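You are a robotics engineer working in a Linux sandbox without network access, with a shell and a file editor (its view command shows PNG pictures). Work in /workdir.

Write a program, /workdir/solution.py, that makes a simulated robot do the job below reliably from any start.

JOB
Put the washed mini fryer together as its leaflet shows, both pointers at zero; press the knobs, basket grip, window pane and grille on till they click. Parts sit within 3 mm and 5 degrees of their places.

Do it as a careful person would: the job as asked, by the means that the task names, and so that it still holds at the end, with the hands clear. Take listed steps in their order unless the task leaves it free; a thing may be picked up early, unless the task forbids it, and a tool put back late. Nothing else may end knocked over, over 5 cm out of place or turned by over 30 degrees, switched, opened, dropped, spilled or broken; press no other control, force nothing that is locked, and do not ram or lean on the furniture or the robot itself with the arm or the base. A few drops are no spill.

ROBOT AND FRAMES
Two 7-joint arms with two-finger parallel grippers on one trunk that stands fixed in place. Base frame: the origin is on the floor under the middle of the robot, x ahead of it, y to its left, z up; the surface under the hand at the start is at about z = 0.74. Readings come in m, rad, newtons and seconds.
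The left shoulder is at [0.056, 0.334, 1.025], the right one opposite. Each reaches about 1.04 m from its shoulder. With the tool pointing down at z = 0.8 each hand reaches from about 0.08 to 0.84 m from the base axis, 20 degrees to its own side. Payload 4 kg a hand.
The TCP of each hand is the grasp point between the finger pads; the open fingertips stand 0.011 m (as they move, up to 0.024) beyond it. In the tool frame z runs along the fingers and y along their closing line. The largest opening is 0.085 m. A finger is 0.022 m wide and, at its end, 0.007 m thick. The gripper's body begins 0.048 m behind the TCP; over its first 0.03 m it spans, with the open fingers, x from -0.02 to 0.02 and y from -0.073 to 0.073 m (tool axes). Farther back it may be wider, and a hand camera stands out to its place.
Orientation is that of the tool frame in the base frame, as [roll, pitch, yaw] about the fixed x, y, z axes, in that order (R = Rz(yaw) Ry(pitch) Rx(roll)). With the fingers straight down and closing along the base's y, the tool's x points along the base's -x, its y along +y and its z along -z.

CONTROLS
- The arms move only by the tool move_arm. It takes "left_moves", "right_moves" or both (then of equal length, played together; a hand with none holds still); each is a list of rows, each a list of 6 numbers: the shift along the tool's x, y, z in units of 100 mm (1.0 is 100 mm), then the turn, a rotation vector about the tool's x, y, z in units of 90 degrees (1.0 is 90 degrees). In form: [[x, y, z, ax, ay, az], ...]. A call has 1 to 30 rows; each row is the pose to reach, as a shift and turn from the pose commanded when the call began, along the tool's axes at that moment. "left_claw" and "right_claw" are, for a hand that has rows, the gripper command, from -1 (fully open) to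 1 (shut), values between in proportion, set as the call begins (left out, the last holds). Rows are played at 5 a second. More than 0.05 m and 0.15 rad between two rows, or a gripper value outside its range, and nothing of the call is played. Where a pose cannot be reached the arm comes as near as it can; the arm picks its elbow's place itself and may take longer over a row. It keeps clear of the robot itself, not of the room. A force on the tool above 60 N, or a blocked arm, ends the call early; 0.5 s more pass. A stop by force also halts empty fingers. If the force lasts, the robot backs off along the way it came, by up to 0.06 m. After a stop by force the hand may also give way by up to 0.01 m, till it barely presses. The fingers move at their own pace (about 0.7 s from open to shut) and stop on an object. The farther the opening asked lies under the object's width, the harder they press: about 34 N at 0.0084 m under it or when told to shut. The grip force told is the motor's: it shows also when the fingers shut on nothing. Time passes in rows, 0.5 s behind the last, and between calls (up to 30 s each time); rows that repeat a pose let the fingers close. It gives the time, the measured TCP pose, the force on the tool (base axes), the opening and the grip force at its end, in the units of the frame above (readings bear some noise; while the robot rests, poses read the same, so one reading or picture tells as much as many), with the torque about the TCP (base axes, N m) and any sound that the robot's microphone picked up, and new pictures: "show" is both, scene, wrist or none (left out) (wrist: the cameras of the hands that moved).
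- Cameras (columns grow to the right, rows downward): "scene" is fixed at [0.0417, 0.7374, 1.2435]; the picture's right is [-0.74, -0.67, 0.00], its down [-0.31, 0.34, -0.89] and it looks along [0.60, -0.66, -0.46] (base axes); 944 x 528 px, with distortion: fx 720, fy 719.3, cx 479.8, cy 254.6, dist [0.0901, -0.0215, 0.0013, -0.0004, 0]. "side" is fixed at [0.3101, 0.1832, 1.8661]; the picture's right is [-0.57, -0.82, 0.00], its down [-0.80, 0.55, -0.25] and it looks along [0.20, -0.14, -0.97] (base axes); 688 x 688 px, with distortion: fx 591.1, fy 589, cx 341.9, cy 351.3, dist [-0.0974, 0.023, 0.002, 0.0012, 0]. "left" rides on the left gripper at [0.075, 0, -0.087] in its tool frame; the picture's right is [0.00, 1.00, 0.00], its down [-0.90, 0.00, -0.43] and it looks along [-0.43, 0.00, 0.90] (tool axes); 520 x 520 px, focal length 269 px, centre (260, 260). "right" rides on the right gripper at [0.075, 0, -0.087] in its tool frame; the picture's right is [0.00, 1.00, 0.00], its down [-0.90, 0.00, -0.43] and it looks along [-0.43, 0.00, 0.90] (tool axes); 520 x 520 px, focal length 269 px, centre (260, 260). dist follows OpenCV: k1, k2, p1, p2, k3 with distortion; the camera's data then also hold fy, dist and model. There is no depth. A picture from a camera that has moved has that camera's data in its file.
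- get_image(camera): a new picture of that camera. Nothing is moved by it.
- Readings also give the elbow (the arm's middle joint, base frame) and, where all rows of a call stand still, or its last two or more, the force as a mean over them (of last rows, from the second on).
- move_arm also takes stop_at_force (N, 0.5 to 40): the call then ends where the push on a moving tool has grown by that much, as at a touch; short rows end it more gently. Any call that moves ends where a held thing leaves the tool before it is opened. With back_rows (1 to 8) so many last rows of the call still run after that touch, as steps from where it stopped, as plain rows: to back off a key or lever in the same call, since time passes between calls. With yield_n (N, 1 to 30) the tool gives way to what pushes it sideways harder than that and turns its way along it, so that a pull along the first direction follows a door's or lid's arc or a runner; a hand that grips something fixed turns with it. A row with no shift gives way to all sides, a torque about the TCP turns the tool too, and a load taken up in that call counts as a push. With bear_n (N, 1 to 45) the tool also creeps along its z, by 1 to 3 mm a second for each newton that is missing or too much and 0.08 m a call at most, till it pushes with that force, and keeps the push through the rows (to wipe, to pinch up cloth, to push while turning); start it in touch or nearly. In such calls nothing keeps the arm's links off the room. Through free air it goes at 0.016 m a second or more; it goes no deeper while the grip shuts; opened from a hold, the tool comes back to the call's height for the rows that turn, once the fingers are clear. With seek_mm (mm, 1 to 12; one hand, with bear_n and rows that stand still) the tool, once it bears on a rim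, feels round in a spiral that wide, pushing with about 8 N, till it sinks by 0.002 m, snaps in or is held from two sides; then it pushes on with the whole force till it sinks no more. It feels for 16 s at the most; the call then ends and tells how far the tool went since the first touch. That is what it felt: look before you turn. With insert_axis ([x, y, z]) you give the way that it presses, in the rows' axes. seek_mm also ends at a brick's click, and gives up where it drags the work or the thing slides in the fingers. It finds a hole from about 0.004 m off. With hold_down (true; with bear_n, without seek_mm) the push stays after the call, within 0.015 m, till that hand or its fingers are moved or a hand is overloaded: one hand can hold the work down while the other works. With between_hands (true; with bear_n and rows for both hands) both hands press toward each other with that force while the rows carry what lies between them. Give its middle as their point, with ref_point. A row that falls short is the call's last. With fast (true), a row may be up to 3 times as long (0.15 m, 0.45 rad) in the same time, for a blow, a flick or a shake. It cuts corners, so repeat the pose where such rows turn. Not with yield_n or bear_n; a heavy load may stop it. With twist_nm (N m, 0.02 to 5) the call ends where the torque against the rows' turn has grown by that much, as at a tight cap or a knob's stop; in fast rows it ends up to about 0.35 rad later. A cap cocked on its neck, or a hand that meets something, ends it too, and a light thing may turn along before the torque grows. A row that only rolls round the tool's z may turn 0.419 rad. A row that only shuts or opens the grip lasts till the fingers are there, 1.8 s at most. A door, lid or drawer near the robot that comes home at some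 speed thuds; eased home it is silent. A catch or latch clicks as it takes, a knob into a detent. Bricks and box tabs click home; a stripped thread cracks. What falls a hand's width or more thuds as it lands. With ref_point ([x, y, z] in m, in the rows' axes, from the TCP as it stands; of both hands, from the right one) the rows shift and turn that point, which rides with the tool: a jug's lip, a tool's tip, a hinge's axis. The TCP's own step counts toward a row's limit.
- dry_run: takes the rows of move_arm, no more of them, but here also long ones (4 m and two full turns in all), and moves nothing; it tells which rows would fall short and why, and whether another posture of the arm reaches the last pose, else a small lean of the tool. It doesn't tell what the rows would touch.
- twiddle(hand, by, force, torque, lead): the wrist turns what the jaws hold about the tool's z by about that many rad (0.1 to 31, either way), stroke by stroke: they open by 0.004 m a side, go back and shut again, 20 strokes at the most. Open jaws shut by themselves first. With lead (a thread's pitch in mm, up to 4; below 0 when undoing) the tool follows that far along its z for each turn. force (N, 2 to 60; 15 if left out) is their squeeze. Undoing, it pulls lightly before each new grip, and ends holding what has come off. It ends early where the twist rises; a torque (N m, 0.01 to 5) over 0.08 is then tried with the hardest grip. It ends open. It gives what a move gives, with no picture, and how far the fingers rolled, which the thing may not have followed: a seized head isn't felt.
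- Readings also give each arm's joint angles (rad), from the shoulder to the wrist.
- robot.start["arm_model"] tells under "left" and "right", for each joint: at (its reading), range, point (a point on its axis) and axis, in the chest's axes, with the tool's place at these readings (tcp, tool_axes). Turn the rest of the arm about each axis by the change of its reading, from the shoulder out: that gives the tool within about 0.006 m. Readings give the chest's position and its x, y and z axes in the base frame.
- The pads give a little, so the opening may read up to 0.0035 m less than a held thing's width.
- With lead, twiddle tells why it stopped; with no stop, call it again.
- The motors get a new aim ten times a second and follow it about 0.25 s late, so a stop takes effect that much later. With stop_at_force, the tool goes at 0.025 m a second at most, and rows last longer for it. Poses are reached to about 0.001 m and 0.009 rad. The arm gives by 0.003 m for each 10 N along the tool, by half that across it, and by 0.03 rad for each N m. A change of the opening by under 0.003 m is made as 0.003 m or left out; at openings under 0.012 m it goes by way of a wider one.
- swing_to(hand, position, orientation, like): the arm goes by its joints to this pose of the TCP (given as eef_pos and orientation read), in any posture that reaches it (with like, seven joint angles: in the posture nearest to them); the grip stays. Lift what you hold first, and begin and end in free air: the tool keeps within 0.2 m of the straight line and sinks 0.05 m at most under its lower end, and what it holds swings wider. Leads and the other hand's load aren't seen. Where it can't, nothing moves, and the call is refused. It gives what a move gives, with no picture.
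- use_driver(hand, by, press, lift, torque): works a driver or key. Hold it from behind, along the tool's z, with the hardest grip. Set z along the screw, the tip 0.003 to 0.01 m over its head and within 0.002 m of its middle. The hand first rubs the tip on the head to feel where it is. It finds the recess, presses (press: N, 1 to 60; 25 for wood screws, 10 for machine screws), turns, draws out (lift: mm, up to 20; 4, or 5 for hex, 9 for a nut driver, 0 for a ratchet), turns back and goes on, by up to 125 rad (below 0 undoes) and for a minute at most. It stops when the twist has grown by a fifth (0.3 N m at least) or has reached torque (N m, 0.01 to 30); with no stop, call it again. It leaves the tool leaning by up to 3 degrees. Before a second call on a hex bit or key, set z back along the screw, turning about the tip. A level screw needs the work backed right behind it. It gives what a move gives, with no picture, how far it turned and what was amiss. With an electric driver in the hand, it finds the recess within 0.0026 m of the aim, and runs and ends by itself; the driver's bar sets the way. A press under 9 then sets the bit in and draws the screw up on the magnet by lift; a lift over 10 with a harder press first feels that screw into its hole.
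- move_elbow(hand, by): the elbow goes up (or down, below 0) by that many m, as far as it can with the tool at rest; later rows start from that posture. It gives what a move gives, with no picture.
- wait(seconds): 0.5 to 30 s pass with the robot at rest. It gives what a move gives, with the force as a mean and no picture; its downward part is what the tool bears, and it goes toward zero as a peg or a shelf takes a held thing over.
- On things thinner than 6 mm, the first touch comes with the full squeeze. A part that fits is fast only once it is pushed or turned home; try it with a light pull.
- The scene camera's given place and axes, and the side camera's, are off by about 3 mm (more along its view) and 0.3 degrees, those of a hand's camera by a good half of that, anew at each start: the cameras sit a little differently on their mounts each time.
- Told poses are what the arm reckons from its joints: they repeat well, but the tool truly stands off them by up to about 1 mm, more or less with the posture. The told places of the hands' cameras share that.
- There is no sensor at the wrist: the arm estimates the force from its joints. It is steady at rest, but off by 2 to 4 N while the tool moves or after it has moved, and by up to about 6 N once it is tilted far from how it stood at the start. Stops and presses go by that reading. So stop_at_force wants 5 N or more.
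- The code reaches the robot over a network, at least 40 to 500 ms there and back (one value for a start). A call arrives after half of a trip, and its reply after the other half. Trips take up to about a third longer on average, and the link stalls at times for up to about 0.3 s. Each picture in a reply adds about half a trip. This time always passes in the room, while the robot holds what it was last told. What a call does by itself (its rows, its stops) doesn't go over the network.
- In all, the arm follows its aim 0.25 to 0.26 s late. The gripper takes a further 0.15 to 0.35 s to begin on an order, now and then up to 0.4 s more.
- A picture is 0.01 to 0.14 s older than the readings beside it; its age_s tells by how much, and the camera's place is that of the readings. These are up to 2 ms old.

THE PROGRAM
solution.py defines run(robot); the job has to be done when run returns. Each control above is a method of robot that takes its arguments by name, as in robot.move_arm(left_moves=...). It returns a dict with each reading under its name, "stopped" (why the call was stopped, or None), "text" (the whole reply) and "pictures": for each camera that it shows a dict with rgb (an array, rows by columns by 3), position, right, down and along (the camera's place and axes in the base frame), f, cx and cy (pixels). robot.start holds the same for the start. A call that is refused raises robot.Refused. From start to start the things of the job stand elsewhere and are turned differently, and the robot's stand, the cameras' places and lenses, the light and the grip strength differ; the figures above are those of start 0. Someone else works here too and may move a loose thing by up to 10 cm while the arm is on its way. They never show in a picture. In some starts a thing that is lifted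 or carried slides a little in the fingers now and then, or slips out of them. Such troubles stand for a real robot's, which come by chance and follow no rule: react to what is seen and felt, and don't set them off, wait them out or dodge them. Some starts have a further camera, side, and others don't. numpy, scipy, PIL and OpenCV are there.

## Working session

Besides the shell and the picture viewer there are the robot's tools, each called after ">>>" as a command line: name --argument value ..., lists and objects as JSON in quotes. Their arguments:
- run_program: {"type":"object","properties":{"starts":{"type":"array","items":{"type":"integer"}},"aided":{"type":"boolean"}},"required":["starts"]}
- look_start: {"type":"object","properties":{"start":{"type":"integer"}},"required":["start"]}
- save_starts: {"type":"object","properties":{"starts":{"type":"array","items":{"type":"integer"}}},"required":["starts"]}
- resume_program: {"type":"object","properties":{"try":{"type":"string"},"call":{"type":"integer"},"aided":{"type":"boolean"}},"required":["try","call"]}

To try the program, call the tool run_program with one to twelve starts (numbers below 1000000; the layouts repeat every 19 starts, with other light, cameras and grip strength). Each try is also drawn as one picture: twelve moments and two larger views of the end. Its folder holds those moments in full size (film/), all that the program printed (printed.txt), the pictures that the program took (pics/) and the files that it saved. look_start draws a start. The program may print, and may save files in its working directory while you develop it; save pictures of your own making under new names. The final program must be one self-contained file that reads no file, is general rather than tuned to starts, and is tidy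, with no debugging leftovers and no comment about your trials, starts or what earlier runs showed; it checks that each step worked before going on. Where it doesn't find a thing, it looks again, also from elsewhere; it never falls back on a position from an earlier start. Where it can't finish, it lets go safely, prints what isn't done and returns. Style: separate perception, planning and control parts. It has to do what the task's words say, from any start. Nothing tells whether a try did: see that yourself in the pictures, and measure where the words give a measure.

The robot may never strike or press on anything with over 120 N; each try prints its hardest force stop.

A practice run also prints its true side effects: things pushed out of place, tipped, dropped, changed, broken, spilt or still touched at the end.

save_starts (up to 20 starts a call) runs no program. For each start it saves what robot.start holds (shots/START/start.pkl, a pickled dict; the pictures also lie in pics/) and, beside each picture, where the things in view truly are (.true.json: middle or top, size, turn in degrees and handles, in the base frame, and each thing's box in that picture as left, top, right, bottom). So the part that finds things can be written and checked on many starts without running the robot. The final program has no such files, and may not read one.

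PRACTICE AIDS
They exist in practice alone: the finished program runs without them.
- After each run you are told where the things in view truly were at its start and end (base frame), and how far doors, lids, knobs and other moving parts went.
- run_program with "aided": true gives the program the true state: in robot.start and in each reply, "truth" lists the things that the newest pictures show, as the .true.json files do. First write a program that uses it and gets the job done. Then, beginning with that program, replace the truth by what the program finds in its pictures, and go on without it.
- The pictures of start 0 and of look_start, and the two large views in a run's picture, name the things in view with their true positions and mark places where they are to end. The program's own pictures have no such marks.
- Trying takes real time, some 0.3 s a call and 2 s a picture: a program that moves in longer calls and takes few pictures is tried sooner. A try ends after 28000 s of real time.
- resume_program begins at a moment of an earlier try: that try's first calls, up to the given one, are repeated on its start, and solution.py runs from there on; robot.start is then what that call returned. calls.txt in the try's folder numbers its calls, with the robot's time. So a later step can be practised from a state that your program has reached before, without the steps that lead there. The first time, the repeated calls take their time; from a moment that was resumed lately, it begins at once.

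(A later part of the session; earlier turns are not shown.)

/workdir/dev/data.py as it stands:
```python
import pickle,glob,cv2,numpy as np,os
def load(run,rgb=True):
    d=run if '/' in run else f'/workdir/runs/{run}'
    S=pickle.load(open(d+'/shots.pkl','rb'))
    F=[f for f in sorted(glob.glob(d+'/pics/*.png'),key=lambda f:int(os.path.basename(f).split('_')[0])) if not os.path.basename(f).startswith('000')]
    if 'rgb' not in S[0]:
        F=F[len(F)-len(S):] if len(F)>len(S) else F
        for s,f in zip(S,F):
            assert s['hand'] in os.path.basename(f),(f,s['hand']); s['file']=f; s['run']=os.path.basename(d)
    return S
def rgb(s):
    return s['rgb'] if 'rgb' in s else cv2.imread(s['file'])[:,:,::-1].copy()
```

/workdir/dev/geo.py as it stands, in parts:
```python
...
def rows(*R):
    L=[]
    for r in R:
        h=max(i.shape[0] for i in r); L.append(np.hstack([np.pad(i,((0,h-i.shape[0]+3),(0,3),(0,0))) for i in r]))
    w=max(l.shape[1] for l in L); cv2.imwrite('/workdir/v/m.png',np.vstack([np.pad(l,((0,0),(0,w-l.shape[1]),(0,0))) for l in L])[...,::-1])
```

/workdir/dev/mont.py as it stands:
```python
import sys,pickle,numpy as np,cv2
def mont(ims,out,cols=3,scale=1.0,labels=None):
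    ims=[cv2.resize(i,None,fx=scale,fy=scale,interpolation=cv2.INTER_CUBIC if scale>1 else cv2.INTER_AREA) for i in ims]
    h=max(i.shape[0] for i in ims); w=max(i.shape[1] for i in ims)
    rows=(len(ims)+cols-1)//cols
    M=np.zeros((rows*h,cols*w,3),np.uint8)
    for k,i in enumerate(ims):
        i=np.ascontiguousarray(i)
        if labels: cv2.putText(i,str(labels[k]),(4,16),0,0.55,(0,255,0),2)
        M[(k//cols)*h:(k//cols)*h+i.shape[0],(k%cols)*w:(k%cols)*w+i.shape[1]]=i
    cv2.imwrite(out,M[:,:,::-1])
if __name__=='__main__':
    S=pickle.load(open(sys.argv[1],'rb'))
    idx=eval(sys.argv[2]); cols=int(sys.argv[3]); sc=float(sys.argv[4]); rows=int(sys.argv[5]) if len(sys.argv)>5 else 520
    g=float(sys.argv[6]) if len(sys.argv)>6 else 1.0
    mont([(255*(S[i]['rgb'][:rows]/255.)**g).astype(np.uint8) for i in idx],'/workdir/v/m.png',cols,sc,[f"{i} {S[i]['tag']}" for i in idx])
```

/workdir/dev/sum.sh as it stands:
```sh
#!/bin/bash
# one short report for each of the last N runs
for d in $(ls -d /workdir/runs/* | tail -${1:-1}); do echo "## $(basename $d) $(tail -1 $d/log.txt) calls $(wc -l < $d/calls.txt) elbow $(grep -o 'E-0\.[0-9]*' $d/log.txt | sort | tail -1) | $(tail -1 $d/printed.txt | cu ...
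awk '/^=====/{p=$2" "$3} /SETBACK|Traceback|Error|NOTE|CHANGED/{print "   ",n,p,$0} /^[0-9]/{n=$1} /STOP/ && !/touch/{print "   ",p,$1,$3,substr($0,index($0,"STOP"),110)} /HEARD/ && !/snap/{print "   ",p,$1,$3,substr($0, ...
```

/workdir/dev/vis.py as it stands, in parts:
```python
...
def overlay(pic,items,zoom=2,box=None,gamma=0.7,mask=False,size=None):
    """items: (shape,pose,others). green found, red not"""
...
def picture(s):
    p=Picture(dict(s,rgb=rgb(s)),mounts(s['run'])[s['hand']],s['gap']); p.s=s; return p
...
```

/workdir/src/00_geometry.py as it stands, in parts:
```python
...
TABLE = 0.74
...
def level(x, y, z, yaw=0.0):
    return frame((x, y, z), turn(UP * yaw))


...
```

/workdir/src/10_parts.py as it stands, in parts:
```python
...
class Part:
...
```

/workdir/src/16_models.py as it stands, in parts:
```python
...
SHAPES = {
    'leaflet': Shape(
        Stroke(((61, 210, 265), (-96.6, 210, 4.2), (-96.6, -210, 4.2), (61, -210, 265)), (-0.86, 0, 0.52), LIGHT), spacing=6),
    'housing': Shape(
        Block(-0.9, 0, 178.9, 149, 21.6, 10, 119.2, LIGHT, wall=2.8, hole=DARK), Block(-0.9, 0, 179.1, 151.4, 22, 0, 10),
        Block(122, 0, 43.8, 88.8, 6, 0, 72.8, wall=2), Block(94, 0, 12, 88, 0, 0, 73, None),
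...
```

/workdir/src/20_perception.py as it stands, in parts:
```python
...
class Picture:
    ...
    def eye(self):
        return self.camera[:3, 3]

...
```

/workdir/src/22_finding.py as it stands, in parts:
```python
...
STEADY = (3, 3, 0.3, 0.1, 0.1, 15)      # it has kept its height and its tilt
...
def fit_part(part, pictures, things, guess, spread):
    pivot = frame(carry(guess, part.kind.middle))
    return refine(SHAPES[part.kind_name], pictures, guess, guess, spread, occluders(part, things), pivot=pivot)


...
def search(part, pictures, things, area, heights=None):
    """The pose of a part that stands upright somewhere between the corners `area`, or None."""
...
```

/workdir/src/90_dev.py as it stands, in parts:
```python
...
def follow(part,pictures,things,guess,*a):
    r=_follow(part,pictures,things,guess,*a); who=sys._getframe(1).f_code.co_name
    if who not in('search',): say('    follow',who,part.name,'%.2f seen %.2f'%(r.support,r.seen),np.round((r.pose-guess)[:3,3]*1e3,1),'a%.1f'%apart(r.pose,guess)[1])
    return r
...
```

View /workdir/v/a.png

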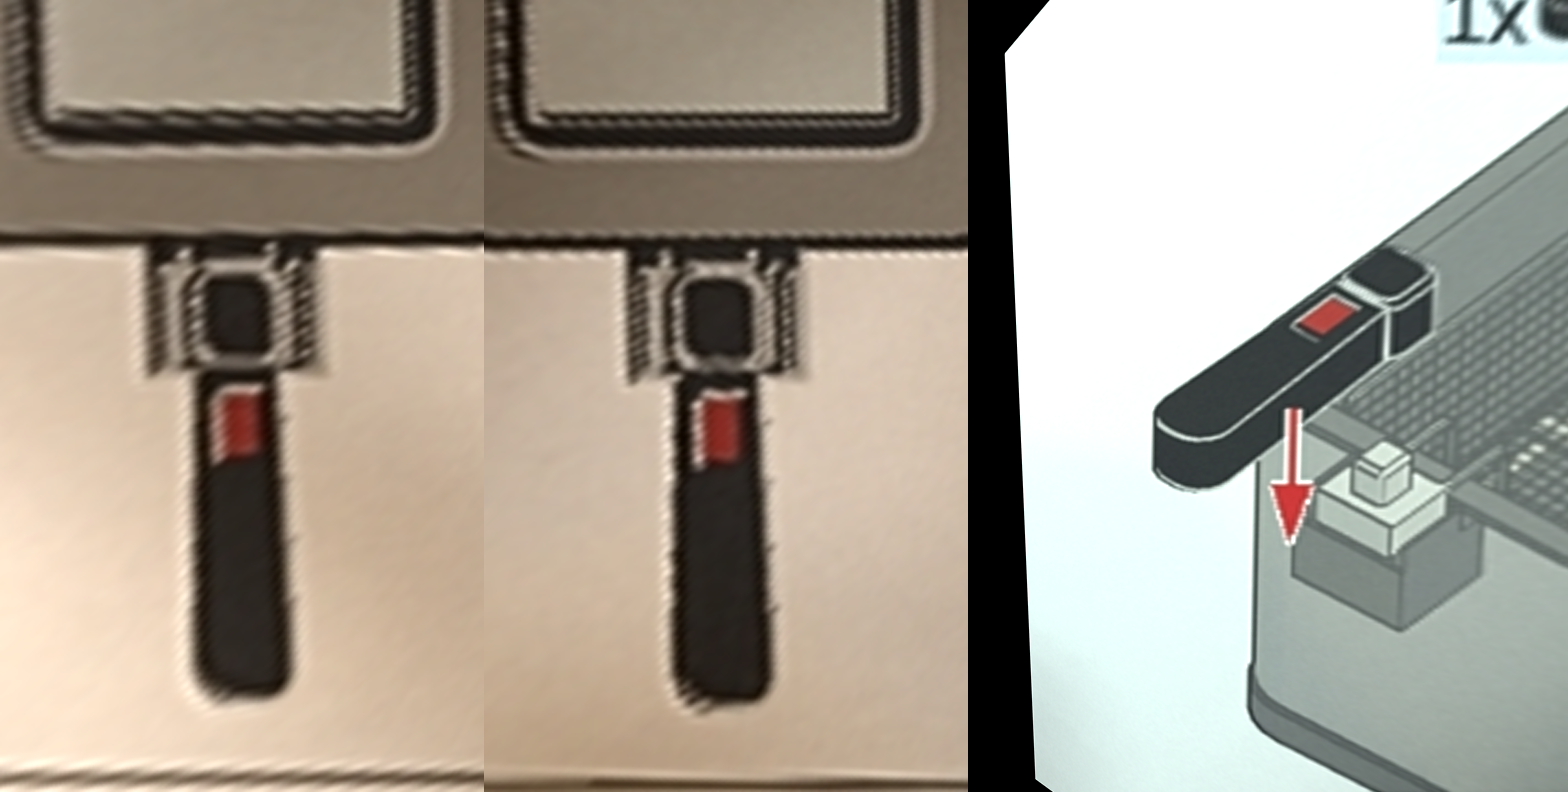

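```bash
cd /workdir/dev; cat > r5.py <<'E'
import pickle,numpy as np
from scipy import ndimage
R=pickle.load(open('leafrect.pkl','rb'))
for i in range(4):
    im=R[i]; red=(im[...,0]-1.0*im[...,1]-25).clip(0); red[:560]=0; red[680:]=0; red[:,:250]=0; red[:,380:]=0
    if red.sum()<100: continue
    cy,cx=ndimage.center_of_mass(red>0.5*red.max())
    g=im.mean(2); rows=np.arange(20,780); cols=cx+(rows-cy)*0.028
    prof=np.mean([ndimage.map_coordinates(g,[rows+0.028*-d,cols+d],order=1) for d in range(-8,9)],0)
    s=ndimage.gaussian_filter1d(np.log(prof+10),1.5,order=1); a=abs(s); pk=[k for k in range(1,len(a)-1) if a[k]>a[k-1] and a[k]>=a[k+1] and a[k]>0.06]
    print(i,'red %.1f'%cy,' '.join('%s%.1f'%('+' if s[k]>0 else '-',rows[k]+0.5*(a[k-1]-a[k+1])/(a[k-1]-2*a[k]+a[k+1])) for k in pk))
E
python3 r5.py
```

```text
0 red 612.6 -46.7 +51.2 -56.2 -143.9 +148.3 -154.3 +158.5 -162.3 +166.0 -191.5 +196.4 -207.1 +215.0 -238.4 +246.1 -268.0 +276.6 -291.1 +296.0 -331.0 +357.5 -363.0 -389.2 +393.0 -397.1 +404.3 -469.6 -477.1 +485.0 -491.2 -525.9 +536.5 -544.6 +580.2 -587.8 +593.5 -599.2 -626.6 +735.8 -770.5 +776.1
1 red 618.1 -55.8 +60.0 -65.0 -152.2 +156.5 -162.4 +166.5 -170.3 +173.9 -199.3 +204.7 -214.7 +222.9 -245.5 +254.7 -275.5 +284.2 -298.6 +303.3 -337.8 +363.9 -395.4 -403.3 +410.8 -476.0 -483.7 +490.3 -497.8 -532.9 +541.3 -551.3 +584.4 -592.9 +599.1 -606.3 -632.6 +739.2 -774.3
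2 red 615.0 -45.1 +49.5 -54.5 -142.9 +147.2 -153.3 +157.4 -161.3 +164.8 -190.6 +196.1 -206.3 +214.0 -237.8 +246.5 -268.1 +276.0 -291.0 +295.9 -331.2 +358.1 -363.1 -390.0 +393.6 -397.3 +405.1 -470.7 -477.8 +486.3 -492.2 -527.6 +538.2 -546.3 +581.5 -589.2 +596.2 -601.7 -628.9 +738.6 -774.4 +778.2
3 red 610.9 -42.7 +47.1 -52.2 -139.7 +144.0 -151.1 -154.0 +160.1 -187.2 +192.4 -203.8 +210.8 -218.5 +225.0 -235.1 +242.1 -249.6 +255.7 -265.3 +272.2 -287.1 +292.0 -327.1 +353.8 -359.0 -385.8 +389.4 -393.3 +400.8 -466.5 -473.7 +481.9 -488.0 -523.5 +533.9 -542.2 +577.1 -585.0 +592.2 -597.9 -625.0 +735.4 -771.0 +776.1
```

```bash
cd /workdir/dev; python3 - <<'E'
import pickle,numpy as np,json
from mont import mont
seen={}
for k in range(3):
  for c in ('scene','left','right'):
    for t in json.load(open(f'/workdir/shots/{k}/pics/000_{c}.true.json'))['things']: seen.setdefault(t['name'],t['size'])
print({k:v for k,v in seen.items() if any(w in k for w in('fryer','heat','pan','bask','knob','pad','grille'))})
S=pickle.load(open('/workdir/runs/004_start0/shots.pkl','rb'))
idx=[i for i,s in enumerate(S) if s['tag'] in('hsock','heat','heat2')]; print(idx)
mont([(255*(S[i]['rgb'][:340,40:480]/255.)**0.55).astype(np.uint8) for i in idx[:3]+idx[5:]],'/workdir/v/a.png',3,1.0,labels=idx[:3]+idx[5:])
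E
```

```text
{'enamel oil pan': [0.158, 0.188, 0.092], 'heating unit': [0.112, 0.215, 0.137], 'small mesh basket': [0.114, 0.179, 0.093], 'mini fryer cover': [0.158, 0.188, 0.054], 'grease filter pad': [0.082, 0.038, 0.007], 'charcoal filter pad': [0.082, 0.038, 0.007], 'pointer knob': [0.028, 0.026, 0.017], 'basket grip': [0.023, 0.104, 0.018], 'window pane': [0.1, 0.05, 0.013], 'vent grille': [0.096, 0.052, 0.011], 'mini fryer housing': [0.178, 0.27, 0.127]}
[3, 4, 5, 6, 7, 13, 14, 15, 16, 17, 18]
```

View /workdir/v/a.png

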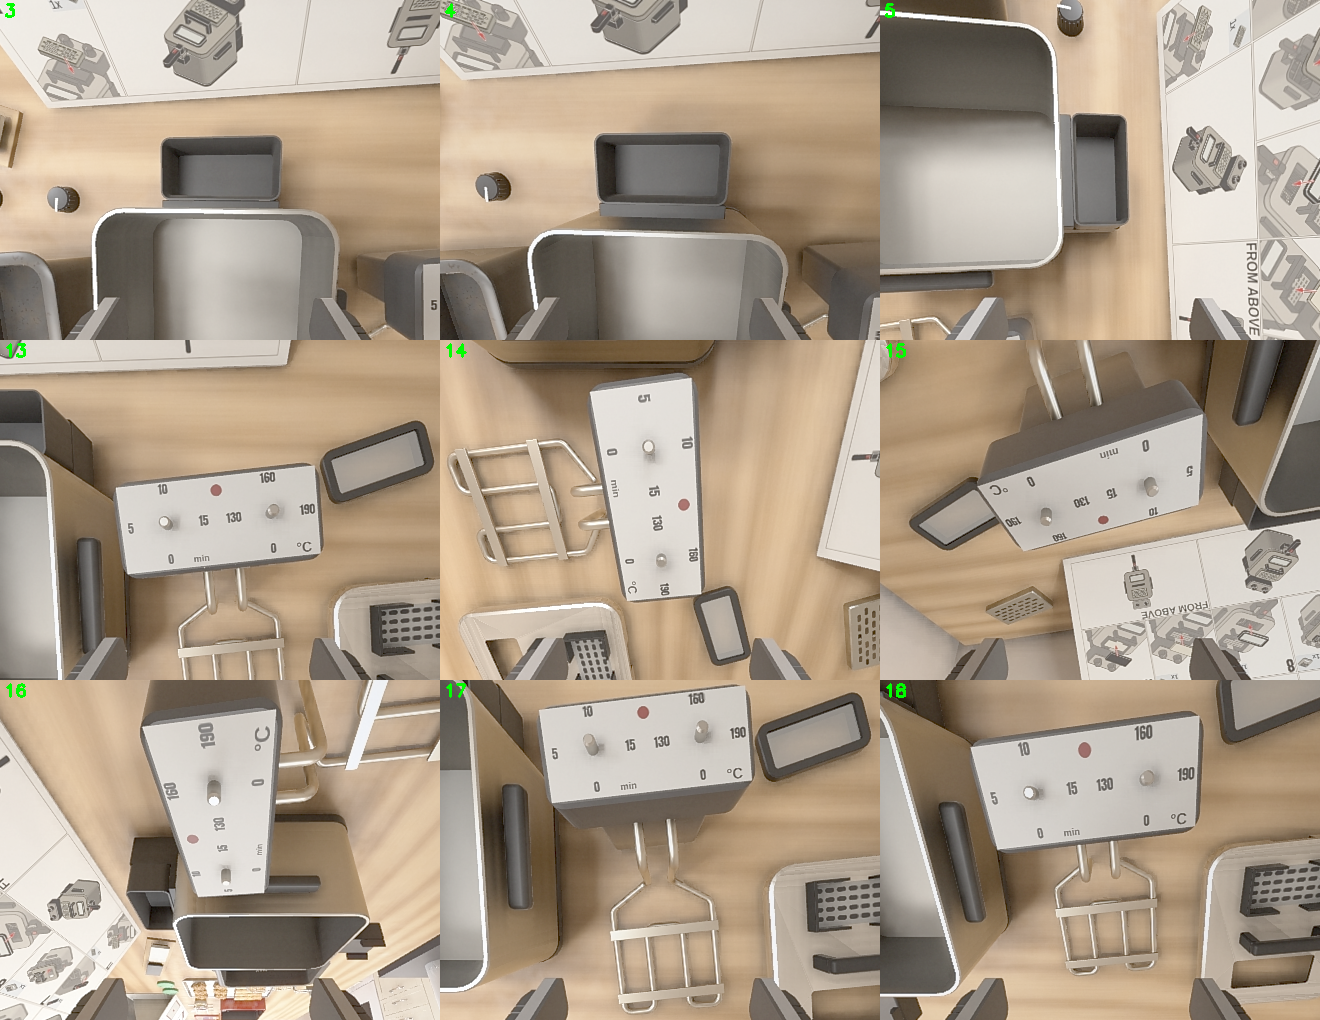

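```bash
cd /workdir/dev; cat > r5.py <<'E'
import pickle,numpy as np,cv2
from scipy import ndimage
R=pickle.load(open('leafrect.pkl','rb'))
# register the four views and average
G=[np.log(r.mean(2)+15).astype(np.float32) for r in R[:4]]; G=[g-cv2.GaussianBlur(g,None,25) for g in G]
m=np.zeros((800,800),np.uint8); m[30:760,100:500]=1; acc=[R[0]/R[0][m>0].mean()]
for i in (1,2,3):
    H=np.eye(3,dtype=np.float32); 
    for sg in (5,3): cc,H=cv2.findTransformECC(G[0],G[i],H,cv2.MOTION_HOMOGRAPHY,(3,100,1e-6),m,sg*2+1)
    w=cv2.warpPerspective(R[i],H,(800,800),flags=cv2.INTER_CUBIC|cv2.WARP_INVERSE_MAP); acc.append(w/w[m>0].mean()); print(cc)
A=np.mean(acc,0); A=cv2.warpAffine(A,np.array([[1,0.028,-0.028*400],[-0.0,1,0]]),(800,800),flags=cv2.INTER_CUBIC|cv2.WARP_INVERSE_MAP)
im=np.clip(A*130,0,255).astype(np.uint8)
cv2.imwrite('/workdir/v/a.png',np.hstack([cv2.resize(im[30:400,110:490],None,fx=2,fy=2,interpolation=cv2.INTER_CUBIC),cv2.resize(im[380:750,110:490],None,fx=2,fy=2,interpolation=cv2.INTER_CUBIC)])[:,:,::-1])
g=np.log(A.mean(2)+.1)
def edges(prof,o):
    s=ndimage.gaussian_filter1d(prof,1.2,order=1); a=abs(s)
    return ' '.join('%s%.1f'%('+' if s[k]>0 else '-',o+k+0.5*(a[k-1]-a[k+1])/(a[k-1]-2*a[k]+a[k+1])) for k in range(1,len(a)-1) if a[k]>a[k-1] and a[k]>=a[k+1] and a[k]>0.05)
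for name,r in (('box',125),('knob',101),('grille',203),('handle',344),('pane',437),('saddle',565),('red',612)): print(name,edges(g[r-3:r+4,100:500].mean(0),100))
for name,c in (('centre',300),('knob',237),('knob2',352),('off',375),('cheek',268)): print(name,edges(g[30:760,c-2:c+3].mean(1),30))
E
python3 r5.py
```

```text
/workdir/dev/r5.py:5: RuntimeWarning: invalid value encountered in log
  G=[np.log(r.mean(2)+15).astype(np.float32) for r in R[:4]]; G=[g-cv2.GaussianBlur(g,None,25) for g in G]
Traceback (most recent call last):
  File "/workdir/dev/r5.py", line 9, in <module>
    for sg in (5,3): cc,H=cv2.findTransformECC(G[0],G[i],H,cv2.MOTION_HOMOGRAPHY,(3,100,1e-6),m,sg*2+1)
                          ~~~~~~~~~~~~~~~~~~~~^^^^^^^^^^^^^^^^^^^^^^^^^^^^^^^^^^^^^^^^^^^^^^^^^^^^^^^^^
cv2.error: OpenCV(4.12.0) /io/opencv/modules/video/src/ecc.cpp:574: error: (-7:Iterations do not converge) NaN encountered. in function 'findTransformECC'
```

View /workdir/v/a.png

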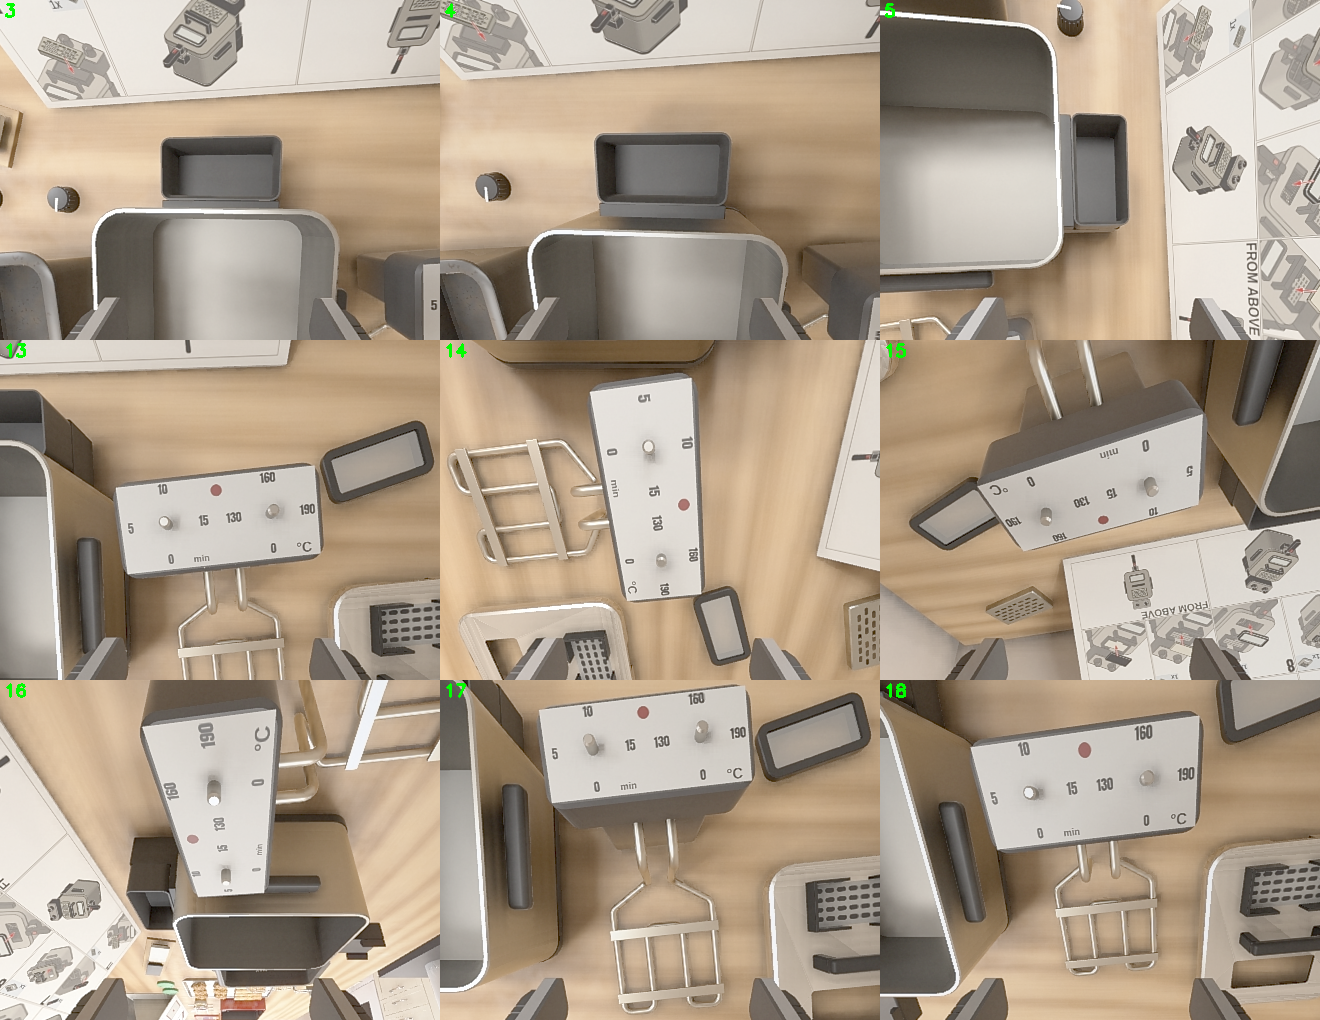

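```bash
cd /workdir/dev; sed -i "s/^R=pickle.load(open('leafrect.pkl','rb'))/R=[r.clip(0,255) for r in pickle.load(open('leafrect.pkl','rb'))]/" r5.py; python3 r5.py
```

```text
0.9863709427636363
0.8903150067940608Traceback (most recent call last):
  File "/workdir/dev/r5.py", line 9, in <module>
    for sg in (5,3): cc,H=cv2.findTransformECC(G[0],G[i],H,cv2.MOTION_HOMOGRAPHY,(3,100,1e-6),m,sg*2+1)
                          ~~~~~~~~~~~~~~~~~~~~^^^^^^^^^^^^^^^^^^^^^^^^^^^^^^^^^^^^^^^^^^^^^^^^^^^^^^^^^
cv2.error: OpenCV(4.12.0) /io/opencv/modules/video/src/ecc.cpp:589: error: (-7:Iterations do not converge) The algorithm stopped before its convergence. The correlation is going to be minimized. Images may be uncorrelated or non-overlapped in function 'findTransformECC'
```

```bash
cd /workdir/dev; sed -i "s/for i in (1,2,3):/for i in (1,):/; s/H=np.eye(3,dtype=np.float32); /H=np.eye(3,dtype=np.float32); H[1,2]=6/" r5.py; python3 r5.py
```

```text
0.9863710074621196
box -189.1 +194.6 -200.8 -247.4 +252.5 -339.0 +346.5 -358.0 +362.3 -367.4 -405.8 +410.5
knob -189.0 +194.4 -200.7 -215.9 +221.2 -229.0 +241.3 -251.8 +265.9 -327.8 +332.4 -339.7 +353.3 -361.2 +377.6 -389.1 -406.0 +410.8
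grille -145.7 +152.8 -206.0 +211.7 -393.9 +398.8 -454.7 +459.8
handle -128.8 +140.3 -218.8 +382.6 -389.0 -455.1 -471.0 +475.9
pane -145.2 +152.7 -200.6 -210.9 +216.4 -381.3 -388.8 +395.9 -402.9 -454.6 +459.3
saddle -261.6 +270.2 -277.6 +282.1 -287.8 +317.5 -328.1 +333.0 +338.5
red -282.9 +288.6 -295.7 -311.6 +318.4
centre -46.9 +50.8 -56.0 -144.1 +148.1 -154.5 +158.3 -162.1 +165.5 -191.6 +196.4 -207.0 +211.3 +214.6 -238.2 +243.5 -268.1 +272.9 -291.4 +295.9 -330.9 +336.2 +357.3 -363.3 -389.2 +392.8 -396.8 +404.3 -469.7 +473.3 -477.4 +484.7 -491.4 -525.8 +536.1 -544.9 +579.8 -587.7 +593.4 -599.2 -626.6 +734.6
knob -46.9 +51.0 -56.1 -70.4 +75.4 -83.6 +113.6 -124.1 -144.0 +148.1 -153.8 +157.9 -161.7 +165.2 -191.7 +196.5 -208.9 +214.0 -218.4 -222.9 +227.0 -239.1 +245.2 -253.8 +259.8 -270.1 +276.3 -291.3 +295.9 -331.3 -352.6 +357.1 -363.1 -389.3 -397.3 +404.4 -470.2 -478.0 +484.3 -491.4 -525.5 +531.2
knob2 -46.9 +50.8 -55.8 -69.5 +73.9 -80.5 +99.1 -111.1 +116.1 -126.8 -144.0 +148.0 -154.0 +157.7 -161.4 +164.9 -191.4 +196.4 -211.1 +217.7 -222.7 +229.7 -242.5 +248.5 -254.1 +261.0 -273.4 +279.9 -291.2 +296.0 -331.2 -352.8 +357.4 -363.1 -389.8 +393.3 -397.3 +404.4 -469.9 -477.1 +484.5 -491.4 -526.1 +531.1
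off -46.9 +50.7 -55.8 -71.8 +76.4 -88.8 -96.3 +110.5 -117.0 +120.9 -125.3 -144.0 +148.0 -154.0 +157.7 -161.3 +164.9 -191.3 +196.9 -207.6 +211.9 -222.7 +229.7 -234.6 -238.7 +243.1 -253.9 +260.6 -269.6 +273.7 -291.0 +295.9 -330.9 +357.7 -362.4 -389.4 +393.3 -397.4 +404.5 -469.5 +472.9 -476.7 +484.8 -490.7 -526.4 +531.1
cheek -46.9 +51.0 -55.9 -74.3 +81.4 -89.6 -98.3 +105.6 -110.2 +113.8 -143.9 +148.1 -153.9 +158.0 -161.9 +165.4 -191.4 +196.8 -207.8 +214.0 -222.4 +228.2 -238.9 +245.2 -253.5 +257.9 -269.7 +275.6 -281.6 -291.2 +295.8 -331.0 +357.8 -363.0 -388.8 +392.4 -396.5 +404.5 -469.9 -477.0 +484.4 -491.3 -526.3 +539.8 -545.1 +587.7/workdir/dev/r5.py:14: RuntimeWarning: invalid value encountered in log
  g=np.log(A.mean(2)+.1)
```

View /workdir/v/a.png

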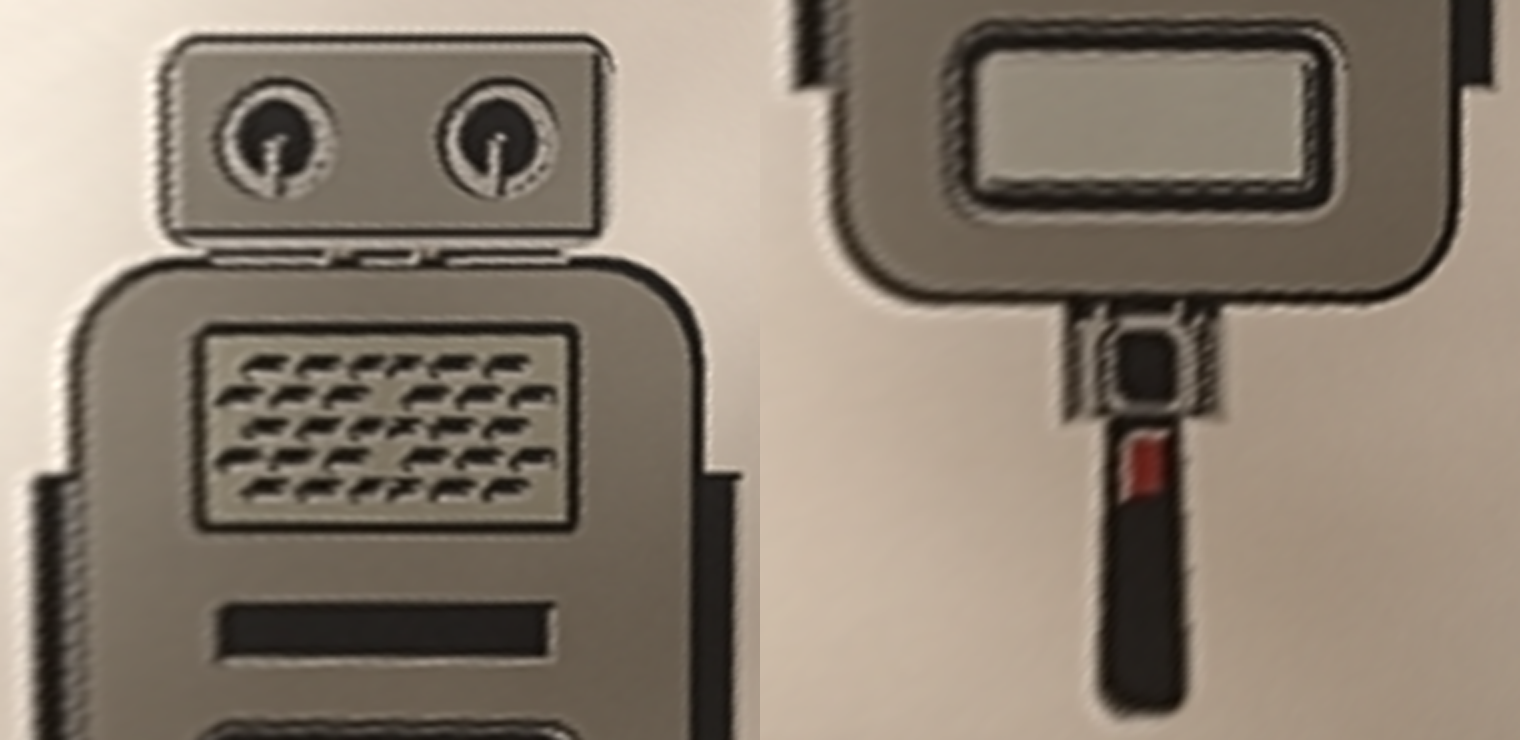

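```bash
cd /workdir; grep -A42 '===== cover' runs/014_start24/log.txt | grep -v 'travel<' | sed 's/E-*[0-9.]*\/[0-9.]*//g' | cut -c1-150 | sed -n 8,34p;  bash dev/sum.sh 10 14 | grep -A14 'start4[36]' | grep -v 'start4[457]' | cut -c1-110
```

```text
149 PIC r take<take<bring told-aim [ 0.  -0.1 -0. ] true ([0.56, -0.392, 0.767], 4.0, 0) held (0.5600 -0.3918 0.7400 y4.5 t0.7)
150 306 rise<convey<insert  r [0.5607, -0.3926, 0.8278] n3 F[-1.9, -0.8, -3.9] g13.9/31  
151 311 convey<insert<bring  r [0.5965, -0.0486, 0.9609] n19 F[-2.1, -1.2, 0.9] g13.9/31  
152 PIC r insert<bring<fit told-aim [ 2.1  0.9 -0.1] true ([0.597, -0.049, 0.925], 0.0, 2) held (0.5964 -0.0483 0.8980 y-0.3 t0.4)
153 313 insert<bring<fit  r [0.5942, -0.0496, 0.9537] n3 F[-0.2, -0.2, 2.3] g14.8/31  
154 315 lower<insert<bring {'stop_at_force': 7} r [0.5924, -0.0493, 0.9385] n11 F[-3.7, 0.4, 1.0] g15.9/31 STOP  6 (right hand): touch; the commanded 
155 317 lower<insert<bring {'stop_at_force': 7} r [0.5938, -0.0496, 0.9379] n7 F[-0.9, 1.1, -0.8] g15.9/31 STOP  3 (right hand): touch; the commanded 
156 318 bear<insert<bring {'bear_n': 8} r [0.594, -0.0493, 0.9379] n5 F[-2.0, 1.2, 6.9] g15.9/31  
157 327 bear<insert<bring {'bear_n': 8, 'seek_mm': 3} r [0.5986, -0.0551, 0.9383] n5 F[0.3, 0.0, 4.9] g15.9/31  
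158 328 insert<bring<fit  r [0.5923, -0.0501, 0.9599] n3 F[-0.6, 1.2, -2.3] g13.9/31  
159 PIC r insert<bring<fit told-aim [-0.3  0.6 -0.1] true ([0.592, -0.05, 0.925], 0.0, 1) held (0.5913 -0.0495 0.8971 y-0.5 t0.7)
160 330 insert<bring<fit  r [0.5926, -0.05, 0.9527] n3 F[-1.0, -1.7, -1.0] g13.9/31  
161 333 lower<insert<bring {'stop_at_force': 7} r [0.5929, -0.0504, 0.918] n11 F[-0.9, 0.6, 2.9] g13.9/31  
162 335 grip<release<insert  r [0.5927, -0.0507, 0.9181] n1 F[-1.4, -0.4, -0.1] g20.3/0  
163 337 rise<release<insert  r [0.5927, -0.0503, 0.9713] n4 F[-1.4, -1.2, 0.4] g20.3/0  
165 PIC r look_at<locate<fit told-aim [ 0.5 -0.1  0.4] true ([0.592, -0.051, 0.883], 0.0, 0) 
===== window pane cpu 5 wall 546
167 PIC r look_at<locate<fit told-aim [-0.7 -0.   0.4] true ([0.709, -0.425, 0.746], -7.0, 0) 
  TAKE ('right',) spin -97 lean [0. 0.] w 0.05 (0.7090 -0.4250 0.7400 y-7.0 t0.0) -> (0.5438 -0.0510 0.8740 y0.0 t0.0)
169 PIC r take<take<bring told-aim [-0.2  0.5 -0.6] true ([0.709, -0.425, 0.746], -7.0, 0) 
170 351 take<take<bring  r [0.7092, -0.4252, 0.7807] n3 F[-0.1, 0.4, -2.0] g66.1/0  
171 353 lower<take<take {'stop_at_force': 7} r [0.7091, -0.4249, 0.7674] n5 F[-0.8, -1.0, 2.4] g66.1/0  
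172 355 grip<take<take  r [0.7093, -0.4249, 0.7679] n1 F[-1.3, -1.1, 2.7] g49.9/30  
173 PIC r take<take<bring told-aim [-0.   0.7  0.6] true ([0.709, -0.425, 0.747], -7.0, 0) held (0.7090 -0.4241 0.7406 y-6.7 t0.0)
174 357 rise<convey<insert  r [0.7102, -0.4249, 0.7927] n3 F[-0.7, 0.7, -1.4] g49.9/31  
175 362 convey<insert<bring  r [0.5436, -0.052, 0.9212] n20 F[0.6, -0.8, -0.3] g49.9/31  
176 PIC r insert<bring<fit told-aim [-0.7 -0.4 -0.4] true ([0.543, -0.053, 0.9], 0.0, 0) held (0.5430 -0.0514 0.8936 y0.0 t0.0)
## 016_start43 END cpu 87 wall 988 calls 268 elbow E-0.45 | The fryer is put together.
 30 oil pan SETBACK the fingers met something above the oil pan
 cover 174 bear<insert<bring STOP 5 (right hand): it sank and bears again, or is held from two sides 
 cover 174 seek
 window pane 203 seek
 228 grease filter MEASURE grease filter pad (0.6473 -0.0483 0.8766 y0.6 t2.8) CHANGED
 241 charcoal filter GAUGE 0.87 d[-0.1 -1.8 -1.7] a0.3 NOTE slid
 67 temperature knob GAUGE 0.90 d[-0.5 0. -2.1] a0.3 NOTE slid
 64 heating unit GAUGE 0.87 d[ 0.6 0.1 -4.3] a0.3 NOTE slid
 timer knob 100 convey<insert<bring STOP 6 (left hand): the held thing left the tool 
 101 timer knob SETBACK the timer knob is not in the fingers
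 126 timer knob MEASURE timer knob (0.6198 0.0997 0.7414 y0.7 t0.2) CHANGED
 169 basket SETBACK the basket is not to be seen
--
## 016_start46 END cpu 128 wall 1219 calls 385 elbow E-0.47 | The fryer is put together.
 53 oil pan SETBACK the oil pan does not go in
 96 heating unit GAUGE 0.88 d[ 0.6 -0.5 -4.6] a0.4 NOTE slid
 basket 153 convey<insert<bring STOP 7 (left hand): the held thing left the tool 
 154 basket SETBACK the basket is not in the fingers
 242 grease filter SETBACK the grease filter pad is out of reach
 255 grease filter SETBACK the grease filter pad is not to be seen
 274 grease filter SETBACK the grease filter pad is not to be seen
 293 grease filter SETBACK the grease filter pad is out of reach
 306 grease filter SETBACK the grease filter pad is not to be seen
 365 grille MEASURE grille (0.7932 -0.3976 0.7396 y20.5 t0.9) CHANGED
 oil pan 32 convey<insert<bring STOP 5 (left hand): the held thing left the tool 
 33 oil pan SETBACK the oil pan is not in the fingers
 75 oil pan SETBACK the oil pan is not to be seen
```

```bash
cd /workdir; grep -A16 '===== oil' runs/016_start43/log.txt | tail -6 | sed 's/E-*[0-9.]*\/[0-9.]*//g' | cut -c1-200; grep -A200 '===== grease' runs/016_start46/log.txt | grep -E 'MEASURE|SEARCH|TAKE|SETBACK|rake|follow measure' | sed 's/E-*[0-9.]*\/[0-9.]*//g' | cut -c1-130 | head -48
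```

```text
25 90 shift<take<bring  l [0.5547, 0.2255, 0.8875] n4 F[-0.8, -0.7, 0.6] g30.0/0  r [0.5484, 0.0777, 0.8884] n4 F[-0.1, -0.7, 1.9] g30.0/0   
26 PIC l take<bring<fit
27 PIC r take<bring<fit
    follow take oil pan 0.90 seen 0.68 [-0.1  0.5 -0.3] a0.1
    follow take oil pan 0.85 seen 0.68 [-0.3 -0.2  0.2] a0.1
28 94 shift<take<bring  l [0.5541, 0.2257, 0.8675] n3 F[0.0, 0.6, 0.6] g30.0/0  r [0.5489, 0.0787, 0.8668] n3 F[0.5, -0.2, 0.9] g30.0/0   
    follow measure grease filter pad 0.70 seen 1.00 [ 3.9 -0.7 -8.4] a0.4
    follow measure grease filter pad 0.70 seen 1.00 [ 0.1  0.2 -0.2] a3.7
  MEASURE grease filter pad None 
    follow measure grease filter pad 0.59 seen 1.00 [ 3.2 -1.  -8.9] a0.1
    follow measure grease filter pad 0.61 seen 1.00 [ 0.6  0.7 -2. ] a4.9
  MEASURE grease filter pad (0.8708 -0.3654 0.7481 y33.5 t0.0) 
  SETBACK the grease filter pad is out of reach
    follow measure grease filter pad 0.70 seen 1.00 [1.2 0.3 0.5] a0.7
    follow measure grease filter pad 0.72 seen 1.00 [ 0.1  0.2 -0.1] a4.0
  MEASURE grease filter pad None 
    follow measure grease filter pad 0.53 seen 1.00 [ 0.5  0.4 -1.9] a0.2
    follow measure grease filter pad 0.58 seen 1.00 [ 0.5  0.5 -0.9] a5.0
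  MEASURE grease filter pad None 
  SEARCH grease filter pad (0.8705 -0.3652 0.7531 y33.3 t0.0)
    follow measure grease filter pad 0.71 seen 1.00 [ 1.4 -0.3 -3. ] a0.6
    follow measure grease filter pad 0.77 seen 1.00 [ 9.   6.8 -4. ] a1.7
  MEASURE grease filter pad None 
    follow measure grease filter pad 0.63 seen 1.00 [ 0.8  0.  -5.1] a0.1
    follow measure grease filter pad 0.64 seen 1.00 [ 0.5  0.4 -1.1] a4.8
  MEASURE grease filter pad None 
  SETBACK the grease filter pad is not to be seen
  SEARCH grease filter pad (0.8678 -0.3636 0.7572 y33.5 t0.0)
    follow measure grease filter pad 0.71 seen 1.00 [ 3.3 -0.4 -8.4] a0.6
    follow measure grease filter pad 0.69 seen 1.00 [ 0.9 -1.  -0. ] a3.5
  MEASURE grease filter pad None 
    follow measure grease filter pad 0.57 seen 1.00 [  3.4  -1.4 -10.7] a0.3
    follow measure grease filter pad 0.59 seen 1.00 [ 0.6  0.4 -1. ] a4.8
  MEASURE grease filter pad None 
  SETBACK the grease filter pad is not to be seen
  SEARCH grease filter pad (0.8680 -0.3641 0.7568 y33.4 t0.0)
    follow measure grease filter pad 0.69 seen 1.00 [ 3.8 -0.9 -8.3] a0.5
    follow measure grease filter pad 0.71 seen 1.00 [ 0.1  0.3 -0.6] a4.5
  MEASURE grease filter pad None 
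    follow measure grease filter pad 0.59 seen 1.00 [ 3.  -1.  -8.6] a0.0
    follow measure grease filter pad 0.59 seen 1.00 [ 0.7  0.6 -2.5] a4.9
  MEASURE grease filter pad (0.8706 -0.3652 0.7483 y33.5 t0.0) 
  SETBACK the grease filter pad is out of reach
    follow measure grease filter pad 0.69 seen 1.00 [ 1.1 -0.  -0.4] a0.7
    follow measure grease filter pad 0.70 seen 0.93 [-0.1  0.5 -0.7] a6.2
  MEASURE grease filter pad None 
    follow measure grease filter pad 0.63 seen 1.00 [ 0.7 -0.1 -0.6] a0.4
    follow measure grease filter pad 0.65 seen 1.00 [ 0.5  0.3 -0.5] a5.2
  MEASURE grease filter pad None 
  SEARCH grease filter pad (0.8703 -0.3650 0.7532 y33.4 t0.0)
    follow measure grease filter pad 0.71 seen 1.00 [ 1.6 -0.2 -4.2] a0.7
    follow measure grease filter pad 0.72 seen 1.00 [ 0.   0.4 -0.8] a4.8
  MEASURE grease filter pad None 
    follow measure grease filter pad 0.53 seen 1.00 [ 0.9 -0.1 -6.4] a0.2
```

```bash
cd /workdir; grep -B1 -A3 'lower<take' runs/016_start43/log.txt | head -9 | sed 's/E-*[0-9.]*\/[0-9.]*//g' | cut -c1-220; grep -h SEARCH runs/016_start4*/log.txt | grep None | sort | uniq -c; cd dev; cat > r6.py <<'E'
from vis import *
import re,collections
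st=collections.defaultdict(list)
for f in sorted(glob.glob('/workdir/runs/016*/log.txt')):
    L=open(f).read().split('\n')
    for i,l in enumerate(L):
        m=re.match(r'  MEASURE (.*) \((\S+) (\S+) (\S+) ',l)
        if m and not ('46' in f and 'grease' in l and float(m[3])<-0.3) and not ('42' in f and 'pane' in l and float(m[2])<0.54):
            s=max(float(re.search(r' (\d\.\d\d) seen',L[i-k])[1]) for k in (1,2)); st[m[1],float(m[4])>0.765].append(s)
        m=re.match(r'    follow (take|check_host|inspect_alone) (.*) (\d\.\d\d) seen',l)
        if m: st[m[2],m[1]].append(float(m[3]))
for k in sorted(st,key=str): print(k,len(st[k]),'%.2f %.2f'%(min(st[k]),np.median(st[k])),end=' | ')
S=load('016_start46'); out=[]
P=[picture(s) for s in S[2:7]]
for kind,name in (('grille','grille'),('pale pad','grease filter pad')):
    pose=[s['poses'][name][0] for s in S if s['poses'][name][0] is not None and s['poses'][name][0][2,3]<0.76 and (s['poses'][name][0][1,3]>0)==(kind!='grille')]
    pose=pose[0] if kind=='grille' else pose[-1]
    if kind=='grille': pose=level(0.8705,-0.3652,TABLE,33.4)
    b=Part(name,kind); r=follow(b,P,[],pose); print('\n',kind,r.support,r.pose[:3,3])
    for p in P:
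        v=fit_part(b,[p],[],r.pose,STEADY); print('%.2f %.2f'%(v.support,v.seen),end=' ; ')
        if v.seen>0.5: out.append(overlay(p,[(SHAPES[kind],v.pose,[])],size=300))
mont(out,'/workdir/v/a.png',4)
E
python3 r6.py
```

```text
28 94 shift<take<bring  l [0.5541, 0.2257, 0.8675] n3 F[0.0, 0.6, 0.6] g30.0/0  r [0.5489, 0.0787, 0.8668] n3 F[0.5, -0.2, 0.9] g30.0/0   
29 96 lower<take<bring {'stop_at_force': 7} l [0.5543, 0.2253, 0.8568] n9 F[-0.1, 0.2, 3.4] g30.0/0  r [0.5492, 0.0791, 0.8568] n9 F[-1.0, -0.8, 2.5] g30.0/0  STOP  5 (left hand): touch; the commanded pose now lies on th
30 97 lower<take<bring {'stop_at_force': 7} l [0.5543, 0.2251, 0.8568] n6 F[0.2, 0.5, 3.1] g30.0/0  r [0.5484, 0.0785, 0.8565] n6 F[0.8, -1.2, 2.5] g30.0/0  STOP  3 (left hand): touch; the commanded pose now lies on the 
  SETBACK the fingers met something above the oil pan
31 98 rise<recover<fit  l [0.554, 0.225, 0.8966] n3 F[-0.3, 0.3, 0.6] g30.0/0   
32 100 rise<recover<fit  r [0.5481, 0.0788, 0.8968] n3 F[0.3, -1.5, 1.0] g30.0/0   
--
50 137 shift<take<bring  l [0.4854, 0.252, 0.8671] n3 F[0.4, -0.4, 0.8] g30.4/0  r [0.48, 0.1054, 0.8669] n3 F[-1.4, -1.0, 0.8] g30.4/0   
51 140 lower<take<bring {'stop_at_force': 7} l [0.486, 0.252, 0.8368] n9 F[-0.6, 0.7, 0.8] g30.4/0  r [0.4797, 0.1056, 0.8367] n9 F[0.9, -0.1, 1.1] g30.4/0   
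     18   SEARCH basket None
      2   SEARCH grease filter pad None
     15   SEARCH oil pan None
     15   SEARCH timer knob None
('basket grip', 'take') 12 0.80 0.89 | ('basket grip', False) 5 0.93 0.96 | ('basket grip', True) 13 0.90 0.93 | ('basket', 'check_host') 27 0.34 0.71 | ('basket', 'take') 6 0.82 0.88 | ('basket', False) 6 0.91 0.95 | ('basket', True) 5 0.90 0.92 | ('charcoal filter pad', 'take') 4 0.86 0.95 | ('charcoal filter pad', False) 4 0.98 0.98 | ('charcoal filter pad', True) 3 0.99 0.99 | ('cover', 'check_host') 24 0.52 0.86 | ('cover', 'inspect_alone') 13 0.87 0.90 | ('cover', 'take') 4 0.90 0.92 | ('cover', False) 4 0.88 0.89 | ('cover', True) 4 0.69 0.91 | ('grease filter pad', 'take') 4 0.88 0.96 | ('grease filter pad', False) 4 0.97 0.97 | ('grease filter pad', True) 4 0.92 0.93 | ('grille', 'take') 3 0.89 0.93 | ('grille', False) 5 0.89 0.94 | ('grille', True) 3 0.93 0.94 | ('heating unit', 'check_host') 26 0.77 0.88 | ('heating unit', 'take') 7 0.88 0.91 | ('heating unit', False) 7 0.83 0.91 | ('heating unit', True) 7 0.85 0.92 | ('housing', 'check_host') 7 0.80 0.93 | ('housing', 'inspect_alone') 10 0.95 0.95 | ('housing', False) 8 0.90 0.95 | ('oil pan', 'check_host') 24 0.68 0.75 | ('oil pan', 'inspect_alone') 25 0.68 0.74 | ('oil pan', 'take') 20 0.80 0.88 | ('oil pan', False) 10 0.90 0.92 | ('oil pan', True) 7 0.74 0.77 | ('temperature knob', 'take') 7 0.93 0.96 | ('temperature knob', False) 8 0.93 0.96 | ('temperature knob', True) 7 0.93 0.96 | ('timer knob', 'take') 9 0.92 0.95 | ('timer knob', False) 11 0.93 0.96 | ('timer knob', True) 6 0.95 0.96 | ('window pane', 'take') 11 0.51 0.65 | ('window pane', False) 4 0.98 0.98 | ('window pane', True) 3 0.99 0.99 | 
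 grille 0.925882034369651 [ 0.87887153 -0.36579422  0.73995034]
0.00 0.00 ; 0.00 0.00 ; 0.00 0.00 ; 0.93 1.00 ; 0.00 0.00 ; 
 pale pad 0.9209713296789448 [0.77920014 0.2450288  0.75298643]
0.00 0.00 ; 0.97 1.00 ; 0.94 0.36 ; 0.00 0.00 ; 0.00 0.00 ; 
```

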